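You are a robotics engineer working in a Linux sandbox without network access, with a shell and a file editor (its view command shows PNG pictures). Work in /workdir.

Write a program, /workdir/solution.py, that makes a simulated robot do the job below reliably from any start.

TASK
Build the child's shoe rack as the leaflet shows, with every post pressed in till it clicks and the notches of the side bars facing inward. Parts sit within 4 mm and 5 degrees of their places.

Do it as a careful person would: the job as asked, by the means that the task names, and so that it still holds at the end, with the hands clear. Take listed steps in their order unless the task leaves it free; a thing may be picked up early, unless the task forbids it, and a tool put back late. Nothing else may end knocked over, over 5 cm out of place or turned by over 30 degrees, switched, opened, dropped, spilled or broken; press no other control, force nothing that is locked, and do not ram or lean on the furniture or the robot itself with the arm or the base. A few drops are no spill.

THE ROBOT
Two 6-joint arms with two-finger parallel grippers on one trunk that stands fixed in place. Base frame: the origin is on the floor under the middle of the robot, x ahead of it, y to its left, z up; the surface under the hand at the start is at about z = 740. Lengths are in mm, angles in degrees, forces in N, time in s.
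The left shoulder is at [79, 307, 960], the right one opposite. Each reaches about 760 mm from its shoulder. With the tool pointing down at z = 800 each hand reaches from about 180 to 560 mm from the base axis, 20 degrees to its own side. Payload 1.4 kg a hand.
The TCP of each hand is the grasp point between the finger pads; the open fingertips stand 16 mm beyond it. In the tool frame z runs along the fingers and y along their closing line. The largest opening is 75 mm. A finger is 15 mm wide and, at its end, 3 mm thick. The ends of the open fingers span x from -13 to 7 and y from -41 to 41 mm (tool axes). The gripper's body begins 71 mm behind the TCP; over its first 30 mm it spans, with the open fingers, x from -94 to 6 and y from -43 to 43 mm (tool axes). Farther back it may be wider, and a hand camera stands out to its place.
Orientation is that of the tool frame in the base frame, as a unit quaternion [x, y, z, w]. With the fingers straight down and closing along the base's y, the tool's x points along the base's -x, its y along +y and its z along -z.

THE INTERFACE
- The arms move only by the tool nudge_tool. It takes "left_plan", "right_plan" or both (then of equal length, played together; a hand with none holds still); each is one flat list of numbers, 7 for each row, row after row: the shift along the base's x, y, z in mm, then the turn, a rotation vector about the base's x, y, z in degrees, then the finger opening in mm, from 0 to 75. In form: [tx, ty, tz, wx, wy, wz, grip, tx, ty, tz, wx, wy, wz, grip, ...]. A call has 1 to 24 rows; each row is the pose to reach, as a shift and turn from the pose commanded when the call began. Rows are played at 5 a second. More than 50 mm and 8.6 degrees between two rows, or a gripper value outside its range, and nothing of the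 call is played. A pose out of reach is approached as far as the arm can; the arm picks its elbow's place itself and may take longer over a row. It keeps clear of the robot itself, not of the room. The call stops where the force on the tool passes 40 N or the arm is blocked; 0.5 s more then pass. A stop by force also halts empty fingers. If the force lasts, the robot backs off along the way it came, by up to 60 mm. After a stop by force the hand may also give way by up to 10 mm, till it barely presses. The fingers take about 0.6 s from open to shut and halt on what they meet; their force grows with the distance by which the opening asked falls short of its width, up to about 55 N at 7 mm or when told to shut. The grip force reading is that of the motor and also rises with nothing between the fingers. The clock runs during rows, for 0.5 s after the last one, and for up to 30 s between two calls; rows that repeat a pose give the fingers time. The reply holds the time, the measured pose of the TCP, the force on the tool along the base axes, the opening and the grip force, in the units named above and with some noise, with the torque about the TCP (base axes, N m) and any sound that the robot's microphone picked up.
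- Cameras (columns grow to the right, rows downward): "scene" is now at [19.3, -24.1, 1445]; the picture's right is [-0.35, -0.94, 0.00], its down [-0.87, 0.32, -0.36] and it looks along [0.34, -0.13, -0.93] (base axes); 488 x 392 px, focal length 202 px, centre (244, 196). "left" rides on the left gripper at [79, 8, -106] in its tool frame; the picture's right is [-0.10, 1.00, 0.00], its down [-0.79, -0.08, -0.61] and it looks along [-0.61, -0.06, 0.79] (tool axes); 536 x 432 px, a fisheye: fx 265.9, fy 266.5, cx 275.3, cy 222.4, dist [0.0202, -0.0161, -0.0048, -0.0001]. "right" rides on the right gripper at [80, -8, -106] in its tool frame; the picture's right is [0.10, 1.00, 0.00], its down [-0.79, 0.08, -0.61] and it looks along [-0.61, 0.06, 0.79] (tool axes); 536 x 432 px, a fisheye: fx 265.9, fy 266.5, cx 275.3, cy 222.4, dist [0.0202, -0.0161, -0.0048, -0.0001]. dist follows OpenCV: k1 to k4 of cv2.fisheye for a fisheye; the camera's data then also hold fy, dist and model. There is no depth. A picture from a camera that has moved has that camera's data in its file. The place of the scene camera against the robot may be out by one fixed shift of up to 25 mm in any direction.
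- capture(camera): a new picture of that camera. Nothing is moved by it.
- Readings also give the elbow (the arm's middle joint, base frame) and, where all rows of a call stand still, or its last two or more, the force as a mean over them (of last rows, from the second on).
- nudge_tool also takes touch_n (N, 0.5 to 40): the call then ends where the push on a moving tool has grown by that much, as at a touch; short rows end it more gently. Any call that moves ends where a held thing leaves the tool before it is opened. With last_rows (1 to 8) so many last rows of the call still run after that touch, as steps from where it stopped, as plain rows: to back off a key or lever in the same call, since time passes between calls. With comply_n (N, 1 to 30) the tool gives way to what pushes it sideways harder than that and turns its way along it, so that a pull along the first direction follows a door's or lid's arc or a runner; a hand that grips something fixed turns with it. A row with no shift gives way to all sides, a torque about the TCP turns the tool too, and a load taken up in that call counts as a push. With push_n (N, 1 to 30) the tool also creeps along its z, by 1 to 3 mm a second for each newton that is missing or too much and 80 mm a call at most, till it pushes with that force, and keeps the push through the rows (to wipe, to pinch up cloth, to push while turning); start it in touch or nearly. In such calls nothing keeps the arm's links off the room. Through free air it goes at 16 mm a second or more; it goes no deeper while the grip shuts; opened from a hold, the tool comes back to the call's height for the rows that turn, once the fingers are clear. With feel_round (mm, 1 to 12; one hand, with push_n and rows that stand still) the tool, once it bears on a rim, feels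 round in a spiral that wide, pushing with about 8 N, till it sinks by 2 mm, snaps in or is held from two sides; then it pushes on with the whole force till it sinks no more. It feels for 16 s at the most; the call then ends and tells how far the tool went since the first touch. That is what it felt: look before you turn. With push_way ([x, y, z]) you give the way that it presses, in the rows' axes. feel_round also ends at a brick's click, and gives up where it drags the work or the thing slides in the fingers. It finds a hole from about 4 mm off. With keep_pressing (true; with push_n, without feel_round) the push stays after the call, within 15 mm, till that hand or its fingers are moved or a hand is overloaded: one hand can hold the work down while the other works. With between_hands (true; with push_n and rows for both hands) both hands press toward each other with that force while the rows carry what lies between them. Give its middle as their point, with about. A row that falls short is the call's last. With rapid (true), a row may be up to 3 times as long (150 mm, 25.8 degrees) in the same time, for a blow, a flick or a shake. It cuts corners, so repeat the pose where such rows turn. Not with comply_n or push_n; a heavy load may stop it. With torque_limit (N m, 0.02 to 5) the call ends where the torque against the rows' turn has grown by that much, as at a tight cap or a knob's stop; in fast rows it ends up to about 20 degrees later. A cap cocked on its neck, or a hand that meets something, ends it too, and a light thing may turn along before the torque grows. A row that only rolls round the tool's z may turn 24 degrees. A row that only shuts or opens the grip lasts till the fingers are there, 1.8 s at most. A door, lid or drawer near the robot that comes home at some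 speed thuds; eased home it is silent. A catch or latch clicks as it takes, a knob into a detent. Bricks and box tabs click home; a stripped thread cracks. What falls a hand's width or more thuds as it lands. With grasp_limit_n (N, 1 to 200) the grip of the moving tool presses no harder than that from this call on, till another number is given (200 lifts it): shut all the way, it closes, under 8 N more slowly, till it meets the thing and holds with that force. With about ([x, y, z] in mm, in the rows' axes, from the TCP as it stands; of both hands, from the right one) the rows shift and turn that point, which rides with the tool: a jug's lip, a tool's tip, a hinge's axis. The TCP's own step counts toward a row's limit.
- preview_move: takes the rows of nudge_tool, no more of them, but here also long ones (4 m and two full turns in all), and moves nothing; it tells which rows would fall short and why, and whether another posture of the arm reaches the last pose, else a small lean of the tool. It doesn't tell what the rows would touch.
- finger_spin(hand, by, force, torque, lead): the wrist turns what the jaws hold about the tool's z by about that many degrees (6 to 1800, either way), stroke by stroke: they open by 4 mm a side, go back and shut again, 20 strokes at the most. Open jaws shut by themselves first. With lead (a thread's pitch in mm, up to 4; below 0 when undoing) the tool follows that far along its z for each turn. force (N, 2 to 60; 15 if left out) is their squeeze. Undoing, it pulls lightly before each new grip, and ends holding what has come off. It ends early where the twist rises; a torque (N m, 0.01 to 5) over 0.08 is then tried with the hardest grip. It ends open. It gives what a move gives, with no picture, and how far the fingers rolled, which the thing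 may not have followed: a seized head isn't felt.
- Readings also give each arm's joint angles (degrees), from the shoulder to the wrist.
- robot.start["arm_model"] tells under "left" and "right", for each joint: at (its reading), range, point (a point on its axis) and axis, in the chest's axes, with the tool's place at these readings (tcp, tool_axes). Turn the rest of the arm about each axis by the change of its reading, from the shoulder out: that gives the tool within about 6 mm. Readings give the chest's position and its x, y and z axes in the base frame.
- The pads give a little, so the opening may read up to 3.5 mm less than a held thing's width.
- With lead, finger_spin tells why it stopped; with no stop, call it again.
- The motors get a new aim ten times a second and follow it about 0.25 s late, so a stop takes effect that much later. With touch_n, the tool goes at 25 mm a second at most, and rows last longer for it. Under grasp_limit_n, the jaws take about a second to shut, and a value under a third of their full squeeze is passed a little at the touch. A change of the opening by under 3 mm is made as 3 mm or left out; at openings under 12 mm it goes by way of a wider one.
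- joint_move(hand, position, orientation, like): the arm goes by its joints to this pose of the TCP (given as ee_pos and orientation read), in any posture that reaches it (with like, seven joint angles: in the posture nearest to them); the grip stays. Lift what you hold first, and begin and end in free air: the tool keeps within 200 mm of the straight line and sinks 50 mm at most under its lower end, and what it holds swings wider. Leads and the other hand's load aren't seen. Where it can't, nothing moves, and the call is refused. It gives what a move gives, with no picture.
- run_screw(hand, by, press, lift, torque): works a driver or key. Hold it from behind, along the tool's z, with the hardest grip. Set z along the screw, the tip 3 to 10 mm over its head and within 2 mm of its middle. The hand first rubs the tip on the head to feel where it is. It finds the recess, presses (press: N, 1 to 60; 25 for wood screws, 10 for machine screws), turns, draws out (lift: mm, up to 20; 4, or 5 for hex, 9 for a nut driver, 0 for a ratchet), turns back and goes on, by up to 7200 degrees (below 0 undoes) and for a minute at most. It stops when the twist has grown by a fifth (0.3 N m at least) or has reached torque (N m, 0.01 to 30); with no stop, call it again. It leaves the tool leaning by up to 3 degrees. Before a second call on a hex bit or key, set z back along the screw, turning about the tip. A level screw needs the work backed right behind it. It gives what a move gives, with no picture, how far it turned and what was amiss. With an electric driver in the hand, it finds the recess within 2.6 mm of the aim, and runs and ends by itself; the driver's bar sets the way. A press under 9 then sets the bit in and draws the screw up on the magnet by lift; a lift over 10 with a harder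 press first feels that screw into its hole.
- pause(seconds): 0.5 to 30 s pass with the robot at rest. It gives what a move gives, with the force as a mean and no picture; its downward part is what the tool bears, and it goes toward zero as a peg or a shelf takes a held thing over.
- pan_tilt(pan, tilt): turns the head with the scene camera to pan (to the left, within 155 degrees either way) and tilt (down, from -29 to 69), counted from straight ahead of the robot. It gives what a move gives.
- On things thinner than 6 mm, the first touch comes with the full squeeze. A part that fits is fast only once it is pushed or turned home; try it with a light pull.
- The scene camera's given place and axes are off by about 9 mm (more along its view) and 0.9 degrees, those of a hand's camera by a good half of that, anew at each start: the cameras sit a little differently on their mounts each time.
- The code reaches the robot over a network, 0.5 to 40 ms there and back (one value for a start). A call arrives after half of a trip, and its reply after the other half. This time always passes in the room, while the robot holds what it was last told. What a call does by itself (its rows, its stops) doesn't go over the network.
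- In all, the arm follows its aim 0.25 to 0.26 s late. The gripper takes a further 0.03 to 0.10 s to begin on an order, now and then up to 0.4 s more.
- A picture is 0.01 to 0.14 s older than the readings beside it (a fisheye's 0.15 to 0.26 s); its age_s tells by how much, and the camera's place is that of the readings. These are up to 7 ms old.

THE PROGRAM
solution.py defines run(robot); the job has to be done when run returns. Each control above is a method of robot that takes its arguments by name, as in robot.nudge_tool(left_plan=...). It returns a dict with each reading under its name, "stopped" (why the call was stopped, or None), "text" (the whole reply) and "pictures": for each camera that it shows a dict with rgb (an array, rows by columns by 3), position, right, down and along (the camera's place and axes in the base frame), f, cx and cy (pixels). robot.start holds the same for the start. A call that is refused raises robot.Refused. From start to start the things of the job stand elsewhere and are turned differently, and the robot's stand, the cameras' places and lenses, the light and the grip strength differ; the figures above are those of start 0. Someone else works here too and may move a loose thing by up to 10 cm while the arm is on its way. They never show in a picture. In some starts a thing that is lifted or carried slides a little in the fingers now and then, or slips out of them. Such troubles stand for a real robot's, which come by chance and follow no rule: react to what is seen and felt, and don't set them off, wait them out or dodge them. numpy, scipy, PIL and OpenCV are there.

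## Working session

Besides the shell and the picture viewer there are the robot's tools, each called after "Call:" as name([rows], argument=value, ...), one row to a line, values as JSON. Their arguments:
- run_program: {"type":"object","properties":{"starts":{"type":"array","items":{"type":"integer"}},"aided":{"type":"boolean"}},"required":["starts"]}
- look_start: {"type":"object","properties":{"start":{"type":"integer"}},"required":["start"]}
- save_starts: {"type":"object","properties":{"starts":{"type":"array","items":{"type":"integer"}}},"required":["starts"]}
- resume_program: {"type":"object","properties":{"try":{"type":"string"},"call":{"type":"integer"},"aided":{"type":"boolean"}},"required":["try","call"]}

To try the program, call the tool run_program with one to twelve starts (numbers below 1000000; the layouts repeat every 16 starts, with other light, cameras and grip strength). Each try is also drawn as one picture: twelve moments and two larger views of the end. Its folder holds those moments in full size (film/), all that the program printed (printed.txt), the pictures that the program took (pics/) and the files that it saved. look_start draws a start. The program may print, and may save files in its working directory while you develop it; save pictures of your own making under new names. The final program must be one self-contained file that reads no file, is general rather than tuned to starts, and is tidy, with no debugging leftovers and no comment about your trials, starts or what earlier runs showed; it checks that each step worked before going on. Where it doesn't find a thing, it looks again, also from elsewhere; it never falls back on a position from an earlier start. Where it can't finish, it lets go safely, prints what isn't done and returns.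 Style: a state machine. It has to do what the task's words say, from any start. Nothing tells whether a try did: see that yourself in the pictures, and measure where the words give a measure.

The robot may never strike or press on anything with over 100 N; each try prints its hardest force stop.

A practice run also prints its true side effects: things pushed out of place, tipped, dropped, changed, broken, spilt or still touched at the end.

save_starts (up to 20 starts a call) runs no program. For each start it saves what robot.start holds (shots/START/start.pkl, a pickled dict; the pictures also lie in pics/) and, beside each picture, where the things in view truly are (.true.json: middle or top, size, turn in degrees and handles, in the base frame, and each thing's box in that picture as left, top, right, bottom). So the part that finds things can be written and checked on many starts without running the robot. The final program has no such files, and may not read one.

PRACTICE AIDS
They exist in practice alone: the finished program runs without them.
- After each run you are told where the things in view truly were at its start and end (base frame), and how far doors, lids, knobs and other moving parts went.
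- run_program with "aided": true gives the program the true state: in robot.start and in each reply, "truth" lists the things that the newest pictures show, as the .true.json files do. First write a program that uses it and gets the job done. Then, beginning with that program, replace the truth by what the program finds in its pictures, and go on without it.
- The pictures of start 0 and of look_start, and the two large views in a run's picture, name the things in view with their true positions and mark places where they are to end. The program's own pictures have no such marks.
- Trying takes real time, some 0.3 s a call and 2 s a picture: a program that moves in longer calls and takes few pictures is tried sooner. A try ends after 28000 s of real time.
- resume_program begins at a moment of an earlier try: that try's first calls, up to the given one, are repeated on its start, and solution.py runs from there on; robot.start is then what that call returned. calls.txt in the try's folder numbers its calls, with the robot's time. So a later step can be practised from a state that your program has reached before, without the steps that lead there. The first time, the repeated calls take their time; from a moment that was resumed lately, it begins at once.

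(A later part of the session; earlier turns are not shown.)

```bash
cd /workdir && sed -n 300,601p src/h_job.py
```

```text
        room.window, room.leaflet_end = self.sight.back_of_table(overview) + [-15, 15]
        x, y = belief.shelf.pose[:2, 3]
        zones = [(x, y + 130), (x - 90, y + 330), (x + 100, y + 330), (x, y - 130), (x - 60, y - 330), (x + 60, y - 330),
                 (x, y + 500), (x - 130, y), (x + 130, y)]
        self.zones = {zone: [] for zone in zones}
        for hand, tour in (("left", zones[:3]), ("right", zones[3:6])):
            views = [view for view in (self.look_over(hand, zone) for zone in tour) if view]
            if not views or not self.sight.find_fingers(hand, views):
                raise Trouble(f"the {hand} camera doesn't make out its fingers")
        for zone in zones[6:] + zones:
            if len(belief.known()) < len(KIT) and self.searches < 6:
                self.searches += 1
                self.look_over("left" if zone[1] >= y else "right", zone)
        if any(store.pose is None for store in belief.of(*STORES)):
            raise Trouble("the post block or the rail holder is not to be seen")
        room.window, room.leaflet_end = self.sight.back_of_table(overview) + [-8, 8]
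        room.take_stock()
        return "choose"

    def choose(self):
        """Picks the next seat in the leaflet's order, and the part and hand for it."""
        if self.room.low is None:
            return "survey"
        if self.belief.shelf.misses:
            return "review"
        if any(self.belief.held(hand) for hand in HANDS):
            return "carry"
        seats = next((left for left in ([s for s in step if not s.done()] for step in self.steps) if left), None)
        if not seats:
            return "inspect"
        self.seat = next((seat for seat in seats if seat.part), seats[0])
        self.planner.whim = min(self.seat.troubles, 3) * 0.7
        if self.seat.part:
            return "press"
        self.later_seat, self.move = self.rescue() or (None, None)
        if self.move:
            return "pick"
        parts = self.loose(self.seat.kind)
        if not parts:
            return "search"
        surcharges = self.planner.standing_aside(parts, self.loose(MIDDLE_BAR)) if self.seat.kind is POST else None
        self.seat, self.move = self.planner.pick(parts, seats if self.seat.kind in BARS else seats[:1], surcharges)[0]
        if np.isinf(self.move.cost):
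            if any(t.pose is None for t in self.belief.of(self.seat.kind)):
                return "search"
            raise Trouble(f"no hand can bring a {self.seat.kind.name} there")
        return "pick"

    def review(self):
        """Looks at the shelf from above, where it may have been pushed."""
        shelf = self.belief.shelf
        free = [hand for hand in HANDS if not self.belief.held(hand)]
        hand = free[len(self.reviews) % len(free)]
        self.unsettle(shelf, 2)
        points = apply(shelf.pose, [(1.2 * x, 1.5 * y, 20) for x, y in SOCKETS + [(0, 0)]])
        self.look_at(hand, points, 350, unlike=self.reviews[-4:])
        self.reviews.append(self.belief.camera(hand)[:3, 3])
        if shelf.misses:
            raise Trouble("the shelf is not where it was")
        return "choose"

    def search(self):
        """Looks over the table for a missing part, first near where one was last seen."""
        self.searches += 1
        if self.searches % 4 == 0:
            self.seat.troubles += 1
        if self.seat.troubles > self.PATIENCE:
            raise Trouble(f"no {self.seat.kind.name} is to be found")
        zone = min(self.zones, key=lambda z: norm(z - self.last_seen) + 130 * len(self.zones[z]))
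        self.look_over("left" if zone[1] + 30 * (-1) ** self.searches > 0 else "right", zone)
        return "choose"

    def pick(self):
        move = self.move
        self.take_hold(move)
        store = move.part.base
        self.belief.hand_to(move.part, move.hand)
        if store:
            self.unsettle(store, 0.6)
        self.arms[move.hand].withdraw(UP, HOVER)
        self.check_load(move.hand)
        self.lay_in_jaws(move.part)
        return "carry"

    def carry(self):
        part = next(self.belief.held(hand) for hand in HANDS if self.belief.held(hand))
        if part.kind is self.seat.kind:
            self.move = self.planner.carry(part, self.seat)
        else:
            self.move = self.planner.stow(part, self.later_seat, self.future_of(part.kind)[1])
        if np.isinf(self.move.cost):
            self.lay_aside(part)
            raise Trouble(f"the {part.kind.name} is held so that it can't be fitted")
        self.seat.relays += self.move.action != "fit"
        if self.seat.relays > 6:
            self.seat.relays -= 3
            raise Trouble(f"the {part.kind.name} is passed on again and again")
        return self.move.action

    def hand_over(self):
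        move, part = self.move, self.move.part
        self.reach(move.hand, move.tool)
        self.unsettle(part)
        self.look(move.hand)
        self.take_hold(move.partner)
        self.belief.hand_to(part, move.partner.hand)
        self.let_go(move, way_in("meet", move.tool))
        self.check_load(move.partner.hand)
        self.lay_in_jaws(part)
        return "carry"

    def set_down(self):
        """Stands a bar on the table, to take it anew with another grasp or hand."""
        belief, move, part = self.belief, self.move, self.move.part
        self.reach(move.hand, shifted(move.tool, HOVER * UP), way=-UP, claim=self.claim(move.hand, move.tool))
        self.unsettle(part)
        self.look(move.hand)
        T = shifted(move.place @ inv(part.pose), -UP)
        if self.room.clearance(move.hand, belief.kin[move.hand].inverse(T), move.opening) < -4:
            raise Trouble("the bar has slid in the fingers")
        self.arms[move.hand].settle(T, -UP)
        belief.put(part, move.place, spread([2, 2, 0.2], [0.2, 0.2, 2]), belief.shelf)
        part.base = None
        self.let_go(move, way_in("pick", move.tool))
        return "choose"

    def fit(self):
        """Lines the held part up over its seat by both cameras, and lowers it in.

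        A rail goes in with one end first, slides on till that end touches the back of its notch, and is then levelled.
        """
        belief, move, seat, part = self.belief, self.move, self.seat, self.move.part
        arm, watcher, eyes = self.arms[move.hand], OTHER[move.hand], []
        entry = seat.pose @ turn("y", -90) @ RAIL_ENTRY @ turn("y", 90) if part.kind is RAIL else seat.pose

        def goal(place, shift):
            return moved_with(part.kind, move.tool @ part.pose, belief.shelf.pose @ at(*shift) @ place, move.tool)

        claim = self.claim(move.hand, goal(seat.pose, 0 * UP), {POST: FORCES[-1], RAIL: 4}.get(part.kind, BAR_FORCES[-1]))
        self.reach(move.hand, goal(entry, [0, 40 * (part.kind is RAIL), seat.depth + 28]), way=-UP, claim=claim)
        self.unsettle(part)
        self.unsettle(belief.shelf, 0.5)
        self.look(move.hand)
        for _ in range(3):
            seen = part.seen
            self.watch(watcher, part, belief.shelf.pose @ seat.pose, unlike=eyes, avoid=claim)
            eyes.append(belief.camera(watcher)[:3, 3])
            if part.seen > seen and self.unsure(part) < (2.5 if part.kind is RAIL else 1.3) and self.unsure(part, [2]) < 3:
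                break
        if self.unsure(part) > (4 if part.kind is RAIL else 2.5) or belief.shelf.misses:
            raise Trouble(f"the {part.kind.name} and its seat are not seen well enough")
        T = goal(seat.pose, 0 * UP)
        if norm(between(move.tool, T)[:3]) > 25 or np.isinf(self.planner.rate(move.hand, T[None], move.opening, "fit", part)[0]):
            raise Trouble(f"the {part.kind.name} or the shelf has moved")
        gap = seat.depth + 5 + min(2 * self.unsure(part, [2]), 10)
        self.hover(arm, goal(entry, gap * UP), belief.shelf.pose @ entry)
        self.unsettle(part, 0.3)
        self.look(watcher)
        self.hover(arm, goal(entry, gap * UP), belief.shelf.pose @ entry, 1.0)
        arm.take_clicks()
        arm.glide(goal(entry, -0.5 * UP), -UP, gap, 4.5)
        if part.kind is RAIL:
            arm.shove(goal(entry, [-14, 0, 0]))
            arm.shove(goal(seat.pose, [-5, 0, -2]))
        if not arm.clicks and not self.is_in(part, part.kind in BARS):
            raise Trouble(f"the {part.kind.name} doesn't go in")
        return "secure"

    def hover(self, arm, T, place, good=0.0):
        """Settles over a seat till the held part is lined up with it."""
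        for _ in range(4):
            part = self.belief.held(arm.hand)
            if norm(self.misfit(part, place)[:, :2]).max() < good * (2 if part.kind is RAIL else 1):
                break
            arm.settle(T, -UP)
            self.check_load(arm.hand)
            good = max(good, 1.0) + 0.15

    def is_in(self, part, by_sight):
        """Whether the held part has sunk into its seat; it may have tipped or missed, which only a picture tells."""
        belief = self.belief
        if by_sight:
            belief.jolt(part.hand)
            self.unsettle(part, 0.6)
            self.unsettle(belief.shelf, 0.5)
            self.look(OTHER[part.hand])
            belief.jolt(part.hand)
        misfit = self.misfit(part, belief.shelf.pose @ self.seat.pose)
        return norm(misfit).max() < 7.5 and not belief.shelf.misses if by_sight else abs(misfit[:, 2].mean()) < 7

    def secure(self):
        """The part is in its seat: it is pressed home, and the hand lets go."""
        belief, move, seat, part = self.belief, self.move, self.seat, self.move.part
        if part.kind is not RAIL:
            self.push_home(move.hand)
        if part.kind is POST and not seat.clicks and not self.is_in(part, True):
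            seat.empty()
            raise Trouble("the post has missed its socket")
        belief.put(part, belief.shelf.pose @ seat.pose, SEATED, belief.shelf)
        seat.part, part.built, part.side = part, True, 9
        self.planner.shunned.clear()
        self.let_go(move, -UP)
        self.unsettle(belief.shelf, 1 if part.kind is RAIL else 0.5)
        if part.kind is not POST and not self.lies_in(seat):
            raise Trouble(f"the {part.kind.name} has not sunk into its place")
        return "choose"

    def lies_in(self, seat):
        """Measures where a rail or bar lies; if that is not in its seat, it counts as a loose part again."""
        belief, part = self.belief, seat.part
        for rise, doubt in ((0, spread(2.5, 0.8)), (6, spread(6, 2.5))):
            belief.put(part, shifted(belief.shelf.pose @ seat.pose, rise * UP), doubt, belief.shelf)
            for hand in HANDS:
                self.look(hand)
            for hand in HANDS:
                if self.unsure(part, [2]) > 1.8 and part.misses < 2:
                    self.watch(hand, part, part.pose)
            if self.unsure(part, [2]) < 2.5:
                break
        else:
            self.write_off(part)
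            return False
        place = belief.shelf.pose @ seat.pose
        if norm(self.misfit(part, place)).max() < 5.5:
            belief.put(part, place, spread([0.3, 0.8, 1.2], 0.2) if part.kind is RAIL else SEATED, belief.shelf)
            return True
        seat.empty()
        part.base, part.built = None, False
        return False

    def press(self):
        """Takes hold of a post that has not clicked yet, and presses it again."""
        seat = self.seat
        if seat.presses >= 3:
            print(f"{seat.name}: pressed with the full force, but no click was heard")
            seat.clicks = 1
            return "choose"
        move = self.move = self.planner.easiest(seat.part, "press")
        if np.isinf(move.cost):
            raise Trouble("no hand can press it")
        self.take_hold(move)
        self.push_home(move.hand)
        self.let_go(move, -UP)
        return "choose"

    def inspect(self):
        """Looks the finished rack over from both sides."""
        belief = self.belief
        self.inspections += 1
        for hand, x in zip(HANDS, (SOCKET_X, -SOCKET_X)):
            points = [(k * x, y, RAIL_MIDDLE + z) for k in (1, 0.4) for y in (-NOTCH_PITCH, NOTCH_PITCH) for z in (0, STOREY)]
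            self.look_at(hand, apply(belief.shelf.pose, points), 300, across=belief.shelf.pose[:3, 1])
        rails = [seat for step in self.steps for seat in step if seat.kind is RAIL]
        suspects = [seat for seat in rails if seat.part.misses and self.inspections < 3]
        return "finish" if all([self.lies_in(seat) for seat in suspects]) else "choose"

    def recover(self):
        """Frees the hands from wherever they are, so that the job can be planned anew."""
        for hand, arm in self.arms.items():
            self.check_load(hand)
            part = self.belief.held(hand)
            if not part and arm.opening == 0:
                arm.grip(max(36, arm.width + 20))
            gap = self.room.clearance(hand, self.belief.angles(hand), arm.width, part)
            if gap < 10:
                near_other = gap < self.room.clearance(hand, self.belief.angles(hand), arm.width, part, alone=True)
                with contextlib.suppress(Trouble):
                    arm.withdraw(-self.belief.tool(hand)[:3, 2] if near_other else UP, 45)
        return "choose"

    def lay_aside(self, part):
        """Lowers a held part onto a free place on the table, and lets go."""
        hand, room = part.hand, self.room
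        kin = self.belief.kin[hand]
        for x, y, azimuth, tilt in self.planner.random.uniform([*room.low, -90, 0], [*room.high, 90, 45], (400, 4)):
            T = tool([x, y, TABLE], azimuth, tilt)
            balls = np.vstack([moved_balls(T @ part.pose, part.kind.balls), moved_balls(T, hand_balls(40)[0])])
            T = shifted(T, (TABLE + 2 - np.min(balls[:, 2] - balls[:, 3])) * UP)
            q = kin.inverse(np.array([shifted(T, rise * UP) for rise in (0, 15, HOVER)]))
            if kin.margin(q).min() > 8 and room.clearance(hand, q[1:], 40, part, alone=True).min() > 14:
                self.reach(hand, shifted(T, HOVER * UP), way=-UP, claim=self.claim(hand, T))
                self.arms[hand].settle(T, -UP)
                self.write_off(part)
                self.let_go(Move(0, "set_down", hand, part, None, T, 40), -UP)
                return

    def finish(self):
        """Puts down what is still held, takes the hands away and says what is not done."""
        for hand in HANDS:
            try:
                self.recover()
                if self.belief.held(hand):
                    self.lay_aside(self.belief.held(hand))
                self.reach(hand, self.PARKS[hand])
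            except Trouble as trouble:
                print(f"the {hand} hand is not parked: {trouble}")
        missing = [seat.name for step in self.steps for seat in step if not seat.done()]
        print("Not done: " + ", ".join(missing) if missing else "The rack is built.")


def run(robot):
    Job(robot).run()
```

```bash
cd /workdir && cat mk.sh build.py && cat dev/trace.py && cat dev/t70.py && cat dev/t71.py && cat dev/common.py && cat dev/ed.py
```

```text
#!/bin/bash
# usage: mk.sh [snapshot to resume from]
cd /workdir
echo "RESUME = '$1'; STATES = 'survey choose review search pick carry hand_over set_down fit secure press inspect recover finish'.split()" > dev/conf.py
python build.py solution.py dev/snap.py dev/conf.py dev/trace.py $2
"""Joins src/*.py into one file.  usage: build.py OUT [extra files appended]"""
import glob,sys
parts=[open(f).read().strip('\n') for f in sorted(glob.glob('/workdir/src/[a-z]_*.py'))+sys.argv[2:]]
open(sys.argv[1],'w').write('\n\n\n'.join(parts)+'\n')
np.set_printoptions(precision=1, suppress=True, linewidth=200)
NAMES = {'rail holder': HOLDER, 'bottom shelf': SHELF, 'rack post': POST, 'rack rail': RAIL, 'middle side bar': MIDDLE_BAR, 'top side bar': TOP_BAR}
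LOG = open('trace.txt', 'w', buffering=1)
def log(*a): print(*a, file=LOG)
TIMES = collections.Counter()
class Proxy:
    def __init__(s, robot): s.robot, s.start, s.Refused, s.n, s.last, s.truth = robot, robot.start, robot.Refused, 0, None, None
    def __getattr__(s, name):
        def call(**kw):
            s.n += 1; t0 = time.time()
            r = getattr(s.robot, name)(**kw); TIMES[name] += time.time() - t0; TIMES[name + ' n'] += 1
            if r.get('truth'): s.truth = r['truth']
            if name == 'capture': s.last = r
            elif name == 'preview_move':
                if 'every row' not in r['text']: log('      PREVIEW', r['text'])
            else:
                ex = [l for l in r['text'].split('\n') if not l.startswith(('left_', 'right_', 'chest', 'head', 't:', 'truth')) and 'joints allow' not in l]
                h = next((h for h in HANDS if h + '_plan' in kw), None)
                if h: log('      #%d t=%.0f' % (s.n, r['t']), h, len(kw[h + '_plan']) // 7, 'rows', np.array(r[h + '_ee_pos']), 'F', np.array(r[h + '_contact_force']), 'w', r[h + '_grip_width'], ' | '.join(ex)[:400])
            return r
        return call
def overlay(sight, view, fits, s=1.5):
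    b = sight.belief; img = cv2.resize((255 * (view.rgb / 255) ** .8)[:, :, ::-1].astype(np.uint8), None, fx=s, fy=s, interpolation=cv2.INTER_CUBIC)
    for t in b.known():
        X = inv(b.camera(view.name)) @ b.where(t); P, o = sight.outline(view, t.kind, X, sight.surroundings(view.name, [t]))
        for u in (view.pixels(apply(X, P)) + .5) * s - .5: cv2.circle(img, tuple(np.round(u * 16).astype(int)), 10, (255, 0, 255), -1, cv2.LINE_AA, 4)
        if t.kind in BARS:
            u = (view.pixels(apply(X, [[0, 0, 34], [22, 0, 34]])) * s).astype(int); cv2.line(img, tuple(u[0]), tuple(u[1]), (0, 255, 255), 1)
        if fits.get(t) and len(P):
            u = (view.pixels(apply(X, P.mean(0))) * s).astype(int); cv2.putText(img, '%d' % (100 * fits[t].share), tuple(u), 0, .45, (0, 255, 0), 1)
    return img
def truth_errors(job):
    b, out = job.belief, []
    def mid(t): return apply(b.where(t), t.kind.shape.ball[:3] * (t.kind is not SHELF) + [0, 0, 13 * (t.kind is SHELF)])
    for t in [b.shelf] + ([job.move.part] if job.move else []) + ([b.things[2]] if job.seat.kind is RAIL else []):
        c = [np.array(x['centre']) for x in job.robot.truth or [] if NAMES.get(x['name']) is t.kind]
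        if t.pose is not None and c: d = min((mid(t) - x for x in c), key=norm); out.append(f'{t.kind.name} {d}')
    return '; '.join(out)
FITS = {}
_follow, _look, _press, _hover = Sight.follow, Job.look, Arm.press, Job.hover
def follow(s, view, t):
    FITS[t] = f = _follow(s, view, t); return f
def look(s, hand):
    n = s.robot.n + 1; FITS.clear(); dump_obj(s, f'snaps/look{n:03d}.pkl'); t0 = time.process_time()
    v = _look(s, hand); b = s.belief
    log(f'    look #{n} {hand} {time.process_time() - t0:.1f}s known {len(b.known())}', ' '.join(f'{t.kind.name[:2]}{b.things.index(t)}:{f.share * 100:.0f}/{f.count}' for t, f in FITS.items() if f), '|', truth_errors(s))
    p = s.move and s.move.part
    if p and p.hand and s.move.action == 'fit': log('       misfit', s.misfit(p, b.shelf.pose @ s.seat.pose).ravel(), 'unsure %.2f' % s.unsure(p))
    if s.robot.truth: pickle.dump(s.robot.truth, open(f'snaps/truth{n:03d}.pkl', 'wb'))
    if p and p.built: log('       seat misfit', s.misfit(p, b.shelf.pose @ s.seat.pose).ravel(), 'unsure z %.2f' % s.unsure(p, [2]))
    cv2.imwrite(f'over/{n:03d}.jpg', overlay(s.sight, v, FITS)); return v
def press(s, q, point, force): log('     press', force); _press(s, q, point, force)
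def hover(s, arm, T, place, good=0.0):
    _hover(s, arm, T, place, good); log('       hovered', s.misfit(s.belief.held(arm.hand), place).ravel())
Sight.follow, Job.look, Arm.press, Job.hover = follow, look, press, hover
def wrap(name, f):
    def state(s):
        m = s.move
        if name not in ('recover',) or True: dump_obj(s, f'snaps/state{s.robot.n:03d}_{name}.pkl')
        log(f'#{s.robot.n} {name}: {s.seat.name}', (m.hand, round(float(m.cost), 1), m.tool[:3, 3], m.tool[:3, 2]) if m and name in ('pick', 'fit', 'hand_over', 'set_down') else '')
        try: return f(s)
        except Trouble as t: log('  TROUBLE', t); raise
    setattr(Job, name, state)
for _n in STATES: wrap(_n, getattr(Job, _n))
def run(robot):
    os.makedirs('snaps', exist_ok=True); os.makedirs('over', exist_ok=True); robot = Proxy(robot); t0 = time.time()
    if RESUME:
        job = load_obj(RESUME, robot); name = os.path.basename(RESUME); robot.n = int(name[5:8])
        st = pickle.load(open('/workdir/shots/0/start.pkl', 'rb')); job.planner.fields = Planner(job.belief, job.room, job.sight, st).fields
        job.run(name[9:-4])
    else: Job(robot).run()
    print('calls', robot.n, 'real', round(time.time() - t0), {k: round(v) for k, v in TIMES.items()})
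from common import *
from t62 import replay
def saturation(rgb,colour):
    r,g=rgb[...,0],rgb[...,1]; return (g-r)/(g+r+20)*(1 if colour=='teal' else -1)
def notch(sight,view,bar,rail,place):
    b=sight.belief; back=inv(b.camera(view.name)); B=back@bar.pose; X=back@place
    way=np.sign(apply(inv(X),B[:3,3])[2]); side=unit(np.cross(UP,inv(X)[:3,3]))
    P=apply(X,np.array([way*z*UP+y*side for y in np.arange(-4,4.1,1) for z in np.arange(130,158,1.)]))
    def cast(shape,T,rays): return shape.cast(inv(T)[:3,3],rays@T[:3,:3])
    rays=unit(P); front=cast(RAIL.shape,X,rays); behind=cast(bar.kind.shape,B,rays)
    raised=cast(Rod(7.5,340),back@shifted(place,14*UP),rays)
    ok=view.shows(P)&np.isfinite(behind)&(behind>front)&np.isinf(raised)
    Q=rays*np.minimum(front,1e4)[:,None]; ok&=sight.unhidden(Q,Q,None,*sight.surroundings(view.name,[bar,rail]))
    ok=ok.reshape(9,-1); ok&=ok.sum(1)[:,None]>=8; lines=ok.any(1)
    if lines.sum()<6: return None
    ok=ok.ravel(); area=len(np.unique(np.round(view.pixels(P[ok])).astype(int),axis=0))
    R=apply(B,np.array([[9.2,y,z] for y in np.arange(-58,59,2.) for z in(11,15)]+[[0,y,33.7] for y in(-58,-54,-24,-20,-16,16,20,24,54,58)])); R=R[view.shows(R)]
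    if not len(R): return None
    ref=np.percentile(saturation(sample(view.rgb,view.pixels(R)[None])[0],bar.kind.colour),70)
    s=saturation(sample(view.rgb,view.pixels(P)[None])[0],bar.kind.colour)
    return area,ref,np.min((s*ok).reshape(9,-1).sum(1)[lines]/ok.reshape(9,-1).sum(1)[lines]),np.percentile(s,25),view.pixels(P[ok]),apply(inv(B),np.zeros(3))
if __name__=='__main__':
  out=[]
  for run in sys.argv[1:]:
    f=folder(run); S=true_shelves(f)
    for a in sorted(glob.glob(f+'/snaps/look*.pkl'),key=number):
        n=number(a); j=load_obj(a)
        if not any(t.built for t in j.belief.of(MIDDLE_BAR)) or S[n] is None: continue
        job,v,F=replay(run,n); b=job.belief; tr=[apply(inv(S[n]),x['centre']) for x in truth_of(f,n) if x['name']=='rack rail']
        for k in(1,4):
            for bs in job.steps[k]:
                if not bs.part or not F.get(bs.part) or F[bs.part].share<.6: continue
                for rs in job.steps[k+1]:
                    near=min((norm(x-rs.pose[:3,3]) for x in tr),default=999)
                    if rs.part and near>4 or not rs.part and near<25: continue
                    r=notch(job.sight,v,bs.part,rs.part,b.shelf.pose@rs.pose)
                    if r:
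                        u=r[4].mean(0).astype(int); im=cv2.resize(cv2.copyMakeBorder((255*(v.rgb/255)**.7)[:,:,::-1].astype(np.uint8),*[20]*4,0)[u[1]:u[1]+40,u[0]:u[0]+40],None,fx=4,fy=4,interpolation=cv2.INTER_CUBIC)
                        for w in (r[4]-u+20.5)*4: im[int(np.clip(w[1],0,159)),int(np.clip(w[0],0,159))]=(255,0,255)
                        out.append((run,n,bs.kind.colour,bool(rs.part),*r[:4],r[5],im))
  pickle.dump(out,open('/tmp/notch.pkl','wb'))
from common import *
O=pickle.load(open('/tmp/notch.pkl','rb'))
for c in('teal','orange'):
  for full in(True,False):
    for lo,hi in((6,15),(15,30),(30,999)):
        x=np.array([o[6]/o[5] for o in O if o[2]==c and o[3]==full and lo<=o[4]<hi])
        if len(x): print(c,full,lo,len(x),np.percentile(x,[0,2,10,50,90,98,100]))
ims=[]
for full in(True,False):
    for o in sorted((o for o in O if o[3]==full and o[4]>=12),key=lambda o:o[6]/o[5]*(-1 if full else 1))[:20]:
        im=o[-1].copy(); cv2.putText(im,f'{o[0][3:]}:{o[1]} {o[6]/o[5]:.2f} {o[4]}',(2,12),0,.4,(0,255,255),1); ims.append(im)
mont(ims,'/workdir/v/a.png',10,1)
import sys,pickle,subprocess,importlib,time,json,os
sys.path[:0]=['/workdir','/workdir/dev']
subprocess.run([sys.executable,'/workdir/build.py','/workdir/dev/lib.py','/workdir/dev/snap.py'],check=True)
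from lib import *
import lib
from mont import mont
np.set_printoptions(precision=2,suppress=True,linewidth=200)
def overlay(sight,view,things=None,s=2,fits=None):
    b=sight.belief; img=cv2.resize((255*(view.rgb/255)**.8)[:,:,::-1].astype(np.uint8),None,fx=s,fy=s,interpolation=cv2.INTER_CUBIC)
    for t in things or b.known():
        X=inv(b.camera(view.name))@b.where(t); P,o=sight.outline(view,t.kind,X,sight.surroundings(view.name,[t]))
        for u in (view.pixels(apply(X,P))+.5)*s-.5: cv2.circle(img,tuple(np.round(u*16).astype(int)),14,(255,0,255),-1,cv2.LINE_AA,4)
        if t.kind in BARS:
            u=(view.pixels(apply(X,[[0,0,34],[22,0,34]]))*s).astype(int); cv2.line(img,tuple(u[0]),tuple(u[1]),(0,255,255),2)
        if fits and fits.get(t):
            u=(view.pixels(apply(X,P.mean(0) if len(P) else np.zeros(3)))*s).astype(int); cv2.putText(img,'%d'%(100*fits[t].share),tuple(u),0,.5,(0,255,0),1)
    return img
NAMES={'bottom shelf':SHELF,'rack post':POST,'rack rail':RAIL,'middle side bar':MIDDLE_BAR,'top side bar':TOP_BAR}
def errors(b,truth):
    out=[]
    for tr in truth:
        k=NAMES.get(tr['name']); c=[t for t in b.known() if t.kind is k]
        if k is None: continue
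        if not c: out.append((tr['name'],None,None)); continue
        d=[apply(b.where(t),k.shape.ball[:3]*(k is not SHELF)+[0,0,13*(k is SHELF)])-tr['centre'] for t in c]; i=np.argmin(norm(np.array(d)))
        out.append((tr['name'],d[i],c[i]))
    return out
import glob
def folder(run):
    r,_,s=str(run).partition('.'); return glob.glob(f'/workdir/runs/{int(r):03d}_start{s or "*"}')[0]
ST=pickle.load(open('/workdir/shots/0/start.pkl','rb')); FIELDS={}
def snap(run,n,kind='look'):
    f=glob.glob(f'{folder(run)}/snaps/{kind}{n:03d}*.pkl') if kind=='look' else glob.glob(f'{folder(run)}/snaps/state{n:03d}_{kind}.pkl')
    job=load_obj(f[0])
    if not FIELDS: FIELDS.update(Planner(job.belief,job.room,job.sight,ST).fields)
    job.planner.fields=FIELDS
    job.folder=os.path.dirname(os.path.dirname(f[0])); return job
def picture(folder,n):
    looks=sorted(glob.glob(f'{folder}/snaps/look*.pkl')); pics=sorted((f for f in glob.glob(f'{folder}/pics/*.png') if 'scene' not in f and '/000_' not in f),key=lambda f:int(os.path.basename(f).split('_')[0]))
    f=pics[len(pics)-len(looks)+looks.index(f'{folder}/snaps/look{n:03d}.pkl')]; p=json.load(open(f[:-4]+'.json')); p['rgb']=cv2.imread(f)[:,:,::-1]; return f[:-4].split('_')[-1],p
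import re
def events(f):
    return sorted(glob.glob(f+'/snaps/look*.pkl')+glob.glob(f+'/snaps/state*.pkl'),key=lambda x:(int(re.findall(r'\d{3,}',os.path.basename(x))[0]),os.path.getmtime(x)))
def number(a): return int(re.findall(r'\d{3,}',os.path.basename(a))[0])
def truth_of(f,n): return pickle.load(open(f'{f}/snaps/truth{n:03d}.pkl','rb'))
def true_shelves(f):
    """look number -> true shelf pose, refined by the built parts"""
    seats=[s for st in leaflet() for s in st if s.kind is not RAIL and s.pose[2,3]<120]; groups={}; key=None; keys={}
    for a in sorted(glob.glob(f+'/snaps/truth*.pkl'),key=number):
        t=pickle.load(open(a,'rb')); s=next((x for x in t if x['name']=='bottom shelf'),None)
        if s: key=(s['centre'][0],s['centre'][1],s['yaw'])
        keys[number(a)]=key
        if key: groups.setdefault(key,set()).update((x['name'],*x['centre']) for x in t if x['tilt'] in(0,180) and x['name'] in('rack post','middle side bar'))
    out={}
    for key,items in groups.items():
        S=at(key[0],key[1],740)@turn('z',key[2]+(180 if np.sin(key[2]*DEG)<0 else 0)); A=[np.zeros(2)]; B=[np.zeros(2)]
        for name,*c in items:
            p=apply(inv(S),c)
            for s in seats:
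                if NAMES[name] is s.kind and norm(p[:2]-s.pose[:2,3])<3 and abs(p[2]-(67 if s.kind is POST else 128))<1: A.append(s.pose[:2,3]); B.append(p[:2])
        A,B=np.array(A),np.array(B); J=np.zeros((len(A),2,3)); J[:,0,0]=J[:,1,1]=1; J[:,0,2]=-A[:,1]; J[:,1,2]=A[:,0]
        J=np.vstack([J.reshape(-1,3),[0,0,1/DEG]]); x=np.linalg.lstsq(J,np.r_[(B-A).ravel(),0],rcond=None)[0]; out[key]=S@at(x[0],x[1])@turn('z',x[2]/DEG)
    return {n:out.get(k) for n,k in keys.items()}
def middle(kind,T): return apply(T,kind.shape.ball[:3])
def sub(path,*pairs):
    path='/workdir/'+path; s=open(path).read()
    for a,b in zip(pairs[::2],pairs[1::2]):
        if isinstance(a,tuple):
            i=s.index(a[0]); j=s.index(a[1],i); s=s[:i]+b+s[j:]
        else:
            assert s.count(a)==1,(s.count(a),a); s=s.replace(a,b)
    open(path,'w').write(s)
```

```bash
cd /workdir && cat dev/fake.py && cat dev/t62.py && cat dev/t66.py && ls runs runs/021* | head -80
```

```text
from common import *
import traceback
LAY=pickle.load(open('/workdir/dev/layouts.pkl','rb'))
class Fake:
    class Refused(Exception): pass
    def __init__(s,n):
        s.start=pickle.load(open(f'/workdir/shots/{n}/start.pkl','rb')); s.k={h:Kinematics(s.start,h) for h in HANDS}
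        s.q={h:np.array(s.start[h+'_joint angles'])[JOINTS]*DEG for h in HANDS}; s.cmd={h:s.k[h].forward(s.q[h]) for h in HANDS}; s.w={h:75. for h in HANDS}; s.calls=s.pics=s.rows=0; s.pressing=False; s.worst=(99,); s.rng=np.random.default_rng(n)
    def preview_move(s,**kw): return {'text':'every row is in reach'}
    def capture(s,camera): s.pics+=1; return {'pictures':s.start['pictures']}
    def nudge_tool(s,**kw):
        (k,plan),=kw.items(); h=k[:-5]; rows=np.reshape(plan,(-1,7)); s.calls+=1; s.rows+=len(rows); kin=s.k[h]; arm=s.job.arms[h]; last=s.cmd[h]; b=s.job.belief
        assert len(rows)<=24 and np.isfinite(rows).all()
        noise=s.rng.normal(0,.35,3)
        for r in rows:
            T=pose(expm(r[3:6]*DEG)@s.cmd[h][:3,:3],s.cmd[h][:3,3]+r[:3]+noise); d=between(last,T); last=T
            assert norm(d[:3])<50 and norm(d[3:])<8.6*DEG,d
            a=kin.inverse(T)
            if kin.margin(a)<-0.5 and (np.isnan(a).any() or np.minimum(a-kin.limits[:,0],kin.limits[:,1]-a).min()<0): print('   ROW OUT OF REACH',s.job.state,h,a/DEG); a=np.nan_to_num(a,nan=0)+np.isnan(a)*s.q[h]
            f=Arm.FRICTION+np.eye(6)[1]*.085*DEG*abs(kin.weight_torque(s.q[h])[1]); a=a-(arm.rest(s.q[h])-arm.middle-s.q[h])
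            if not s.pressing: s.q[h]=np.clip(s.q[h],a-f,a+f)
            if s.job.room.low is not None and not s.pressing:
                m=s.job.move; ig=[m.part] if m and not m.part.hand==h else []
                c=s.job.room.clearance(h,s.q[h]+b.joint_error(h,s.q[h],arm.sides),s.w[h],None,ig)
                if c<s.worst[0]: s.worst=(round(float(c)),s.job.state,s.job.seat.name,h)
        s.cmd[h]=last; g=rows[-1,6]
        if g>0: s.w[h]=g
        elif s.w[h]>28:
            p=s.job.move.part; y=np.abs(s.k[h].forward(s.q[h])[:3,1]@b.where(p)[:3,:3]); s.w[h]=(p.kind.width if p.kind.round or y[0]>y[2] else 25)-3
        return s.pause(0)
    def pause(s,seconds):
        r={'text':'','stopped':None}
        for h in HANDS:
            T=s.k[h].forward(s.q[h]); q=np.zeros(7); q[JOINTS]=s.q[h]/DEG
            r.update({h+'_joint angles':q,h+'_ee_pos':T[:3,3],h+'_orientation':Rotation.from_matrix(T[:3,:3]).as_quat(),h+'_grip_width':s.w[h]})
        return r
def run(n,flip=0,verbose=False,prepare=None):
    L=LAY[n]; rb=Fake(n); job=rb.job=Job(rb); b=job.belief; t0=time.time(); log=[]
    def discover(view,depths):
        if b.shelf.pose is None: b.put(b.shelf,L['shelf'],spread(1,.1))
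        elif b.things[1].pose is None:
            for t,k in zip(b.things[1:3],('block','holder')):
                b.put(t,L[k],spread(1,.1)); kind,slots,d=STORES[t.kind]
                for p,x in zip(b.of(kind),slots[::-1]): b.put(p,t.pose@x,d,t)
            for p,x in zip(b.of(RAIL)[::-1],L['loose rails']): b.put(p,x,spread(1,.1))
            for kind,k in((MIDDLE_BAR,'middle'),(TOP_BAR,'top')):
                for i,(p,x) in enumerate(zip(b.of(kind),L[k])): b.put(p,x@turn('z',180*(flip>>i&1)),spread(1,.1))
            if prepare: prepare(job)
    def follow(view,t):
        X=inv(b.camera(view.name))@b.where(t); P,o=job.sight.outline(view,t.kind,X,job.sight.surroundings(view.name,[t]))
        if len(P)<12: return
        uv,nn,mv=view.linearise(X,P,o); J=(nn[:,None]@mv)[:,0]; H=J.T@J*4*min(1,80/len(J)); H=np.linalg.inv(np.eye(6)+H@(spread([.9,.9,.3],.15) if t.kind is RAIL else spread(.2,.15)))@H
        b.observe_thing(view.name,t,Fit(X,H,np.zeros(6),1,len(P))); t.seen+=1
    job.sight.discover=discover; job.sight.follow=follow; job.sight.back_of_table=lambda v:L['wall'][[0,2]]; job.sight.find_fingers=lambda h,v:True
    for a in job.arms.values():
        def press(q,p,f,a=a): rb.pressing=True; Arm.press(a,q,p,f); a.clicks+=1
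        def relax(q,a=a): Arm.relax(a,q); rb.pressing=False
        a.press,a.relax=press,relax
    for name in 'survey choose review search pick carry hand_over set_down fit secure press inspect recover finish'.split():
        def wrap(name=name,f=getattr(job,name)):
            job.state=name; t=time.time(); m=job.move
            if name in('pick','hand_over','set_down','fit'): log.append((m.part.kind.name[0].upper() if name=='pick' else '')+name[0]+m.hand[0]+('%.0f'%m.cost if name in('pick','fit') else ''))
            r=f()
            if verbose: print('  ',job.seat.name,name,'%.1fs'%(time.time()-t),rb.calls,rb.pics,job.move and (job.move.hand,round(job.move.cost,1),job.move.tool[:3,3],job.move.tool[:3,2]))
            return r
        setattr(job,name,wrap)
    try: job.run()
    except Exception: traceback.print_exc()
    print(f'L{n}',f'{time.time()-t0:.0f}s calls',rb.calls,'pics',rb.pics,'rows',rb.rows,'worst',rb.worst,' '.join(log),flush=True)
    return job
if __name__=='__main__':
    for a in sys.argv[2:]: run(int(a),int(sys.argv[1][0]),'v' in sys.argv[1])
from common import *
# t62 run:n ... zoomed replay round the seat
def replay(run,n):
    job=snap(run,n); b=job.belief; h,p=picture(job.folder,n); F={}
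    f0=job.sight.follow
    def follow(v,t): F[t]=f=f0(v,t); return f
    job.sight.follow=follow
    class R:
        def capture(s,camera): return {'pictures':{h:p}}
    job.robot=R(); job.arms[h].wait=lambda:None
    v=job.look(h); return job,v,F
def zoom(job,v,F,point,half=50,s=5):
    b=job.belief; u=v.pixels(apply(inv(b.camera(v.name)),point)); img=cv2.resize((255*(v.rgb/255)**.7)[:,:,::-1].astype(np.uint8),None,fx=s,fy=s,interpolation=cv2.INTER_CUBIC)
    for t in b.known():
        X=inv(b.camera(v.name))@b.where(t); P,o=job.sight.outline(v,t.kind,X,job.sight.surroundings(v.name,[t]))
        for w in (v.pixels(apply(X,P))+.5)*s-.5: cv2.circle(img,tuple(np.round(w*16).astype(int)),20,(255,0,255),-1,cv2.LINE_AA,4)
    img=cv2.copyMakeBorder(img,*[2*half*s]*4,0); x,y=(np.clip(u,-half,[536+half,432+half])*s).astype(int)+2*half*s
    return img[y-half*s:y+half*s,x-half*s:x+half*s].copy()
if __name__=='__main__':
    ims=[]
    for a in sys.argv[1:]:
        run,ns=a.split(':')
        for n in map(int,ns.split(',')):
            job,v,F=replay(run,n); b=job.belief; p=job.move.part
            print(run,n,' '.join(f'{t.kind.name[:2]}{b.things.index(t)}:{f.share*100:.0f}/{f.count}' for t,f in F.items() if f))
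            im=zoom(job,v,F,apply(b.shelf.pose@job.seat.pose,[0,0,-25 if p.kind is POST else 10]),50 if p.kind is POST else 83,5 if p.kind is POST else 3); cv2.putText(im,f'{run}:{n}{v.name[0]}',(5,15),0,.5,(0,255,255),1); ims.append(im)
    mont(ims,'/workdir/v/a.png',3,1)
from common import *
# re-filters each insertion with the present code
np.set_printoptions(precision=1,floatmode='fixed',sign=' ')
NEW={s.name:s.pose for st in leaflet() for s in st}
def refilter(run,kinds,verbose=True):
    f=folder(run); S=true_shelves(f); ev=events(f); out=[]; last=None
    for i,a in enumerate(ev):
        if not a.endswith('_fit.pkl'): continue
        looks=list(itertools.takewhile(lambda x:'look' in os.path.basename(x),ev[i+1:])); res=ev[i+1+len(looks)] if i+1+len(looks)<len(ev) else ''
        job=load_obj(a); b=job.belief; p=job.move.part
        if p.kind not in kinds or job.seat.name==last: continue
        last=job.seat.name
        for s in itertools.chain(*job.steps):
            s.pose=NEW[s.name]
            if s.part: b.put(s.part,b.shelf.pose@s.pose,SEATED,b.shelf)
        line=f'{run} {job.seat.name[:21]:21} {p.hand[0]}'; e=None
        for k,l in enumerate(looks):
            n=number(l); j=load_obj(l); h,pic=picture(f,n)
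            if abs(j.misfit(j.move.part,j.belief.shelf.pose@j.seat.pose)[:,2].mean())<job.seat.depth: break
            for hand in HANDS:
                if norm(j.belief.q[hand]-b.q[hand])>1e-6: b.moved(hand,j.belief.q[hand],j.belief.lean[hand],j.belief.opening[hand])
            if k==0: job.unsettle(p); job.unsettle(b.shelf,.5)
            elif abs(job.misfit(p,b.shelf.pose@job.seat.pose)[:,2].mean())<job.seat.depth+18: job.unsettle(p,.3)
            class R:
                def capture(s,camera): return {'pictures':{h:pic}}
            job.robot=R(); job.arms[h].wait=lambda:None; job.sight.discover=lambda *a:None; job.look(h)
            c=[x for x in truth_of(f,n) if NAMES.get(x['name']) is p.kind]
            if not c: continue
            T=b.where(p); t=min(c,key=lambda x:norm(np.array(x['centre'])-middle(p.kind,T)))
            d=apply(inv(b.shelf.pose),middle(p.kind,T))-apply(inv(S[n]),t['centre'])
            if norm(d)<30:
                e=d; line+=f" | {n}{h[0]} {e} u{job.unsure(p):.1f}"
                if p.kind is not POST: line+=' y%.1f'%((heading((inv(b.shelf.pose)@T)[:3,:3]@p.kind.axis)-(t['yaw']+90*(p.kind in BARS)*0-heading(S[n][:3,0]))+90)%180-90)
        if verbose: print(line,'OK' if 'secure' in res else 'FAIL',flush=True)
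        if e is not None: out.append(np.r_[e,job.unsure(p)])
    return out
if __name__=='__main__':
    kinds={'p':(POST,),'b':BARS,'r':(RAIL,)}[sys.argv[1][0]]
    E=np.array([e for run in sys.argv[2:] for e in refilter(run,kinds,'q' not in sys.argv[1])])
    np.set_printoptions(precision=2); print('mean',E.mean(0),'std',E.std(0),'lateral rms %.2f max %.2f'%(np.sqrt(np.mean(E[:,:2]**2)*2),norm(E[:,:2]).max()))
runs:
002_start7
003_start4
004_start4
005_start4
006_start4
007_start4
008_start4
009_start4
010_start4
011_start4
012_start0
012_start14
012_start3
012_start9
013_start0
014_start4
015_start4
016_start4
017_start4
018_start1
019_start1
020_start1
021_start0
021_start2
021_start3
021_start5

runs/021_start0:
calls.txt
film
film.png
over
pics
printed.txt
snaps
solution.py
trace.txt

runs/021_start2:
calls.txt
film
film.png
over
pics
printed.txt
snaps
solution.py
trace.txt

runs/021_start3:
calls.txt
film
film.png
over
pics
printed.txt
snaps
solution.py
trace.txt

runs/021_start5:
calls.txt
film
film.png
over
pics
printed.txt
snaps
solution.py
trace.txt
```

```bash
cd /workdir && for s in 0 2 3 5; do echo "== $s"; cat runs/021_start$s/printed.txt | cut -c1-200 | tail -40; done
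```

```text
== 0
lower near right post, fit: the post doesn't go in
upper middle rail, secure: the rail has not sunk into its place
upper near rail, secure: the rail has not sunk into its place
upper near rail, choose: no hand can bring a rail there
upper near rail, choose: no hand can bring a rail there
upper near rail, choose: no hand can bring a rail there
upper near rail, choose: no hand can bring a rail there
upper near rail, choose: no hand can bring a rail there
upper near rail, choose: no hand can bring a rail there
upper near rail, choose: no hand can bring a rail there
Not done: upper near rail
calls 812 real 2258 {'preview_move': 142, 'preview_move n': 139, 'nudge_tool': 1532, 'nudge_tool n': 370, 'capture': 222, 'capture n': 152, 'pause': 233, 'pause n': 151}
== 2
lower near rail, secure: the rail has not sunk into its place
lower near rail, pick: the fingers missed the rail
lower near rail, pick: the fingers missed the rail
lower near rail, pick: the fingers missed the rail
lower near rail, secure: the rail has not sunk into its place
lower near rail, fit: the rail or the shelf has moved
lower near rail, secure: the rail has not sunk into its place
lower near rail, fit: the rail doesn't go in
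lower near rail, fit: the rail and its seat are not seen well enough
lower near rail, review: the shelf is not where it was
lower near rail, fit: the rail or the shelf has moved
Not done: lower near rail, upper far left post, upper far right post, upper near left post, upper near right post, left top bar, right top bar, upper far rail, upper middle rail, upper near rail
calls 602 real 1626 {'preview_move': 97, 'preview_move n': 114, 'nudge_tool': 1094, 'nudge_tool n': 265, 'capture': 181, 'capture n': 112, 'pause': 171, 'pause n': 111}
== 3
lower far right post, fit: the post doesn't go in
lower far right post, fit: the post and its seat are not seen well enough
lower far right post, fit: the post doesn't go in
lower near right post: stopped in row 6 (left hand): the arm was blocked; the commanded pose is now the measured one
lower far rail, secure: the rail has not sunk into its place
lower far rail, fit: the rail doesn't go in
lower far rail, fit: the rail doesn't go in
lower far rail, fit: the rail doesn't go in
lower far rail, fit: the rail doesn't go in
lower far rail, fit: the rail doesn't go in
lower far rail, secure: the rail has not sunk into its place
lower far rail, fit: the rail doesn't go in
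lower far rail, fit: the rail doesn't go in
lower far rail, fit: the rail doesn't go in
lower far rail, fit: the rail or the shelf has moved
Not done: lower far rail, lower middle rail, lower near rail, upper far left post, upper far right post, upper near left post, upper near right post, left top bar, right top bar, upper far rail, upper
calls 595 real 1667 {'preview_move': 83, 'preview_move n': 97, 'nudge_tool': 1142, 'nudge_tool n': 269, 'capture': 185, 'capture n': 115, 'pause': 175, 'pause n': 114}
== 5
lower near rail, secure: the rail has not sunk into its place
lower near rail, fit: the rail and its seat are not seen well enough
upper near right post, fit: the post and its seat are not seen well enough
right top bar, secure: the top bar has not sunk into its place
left top bar, fit: the top bar doesn't go in
left top bar, fit: the top bar doesn't go in
left top bar, fit: the top bar doesn't go in
left top bar, fit: the top bar doesn't go in
left top bar, fit: the top bar doesn't go in
left top bar, fit: the top bar doesn't go in
left top bar, fit: the top bar doesn't go in
left top bar, fit: the top bar doesn't go in
left top bar, fit: the top bar doesn't go in
left top bar, fit: the top bar doesn't go in
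left top bar, fit: the top bar doesn't go in
Not done: left top bar, right top bar, upper far rail, upper middle rail, upper near rail
calls 889 real 2603 {'preview_move': 144, 'preview_move n': 149, 'nudge_tool': 1769, 'nudge_tool n': 397, 'capture': 258, 'capture n': 172, 'pause': 295, 'pause n': 171}
```

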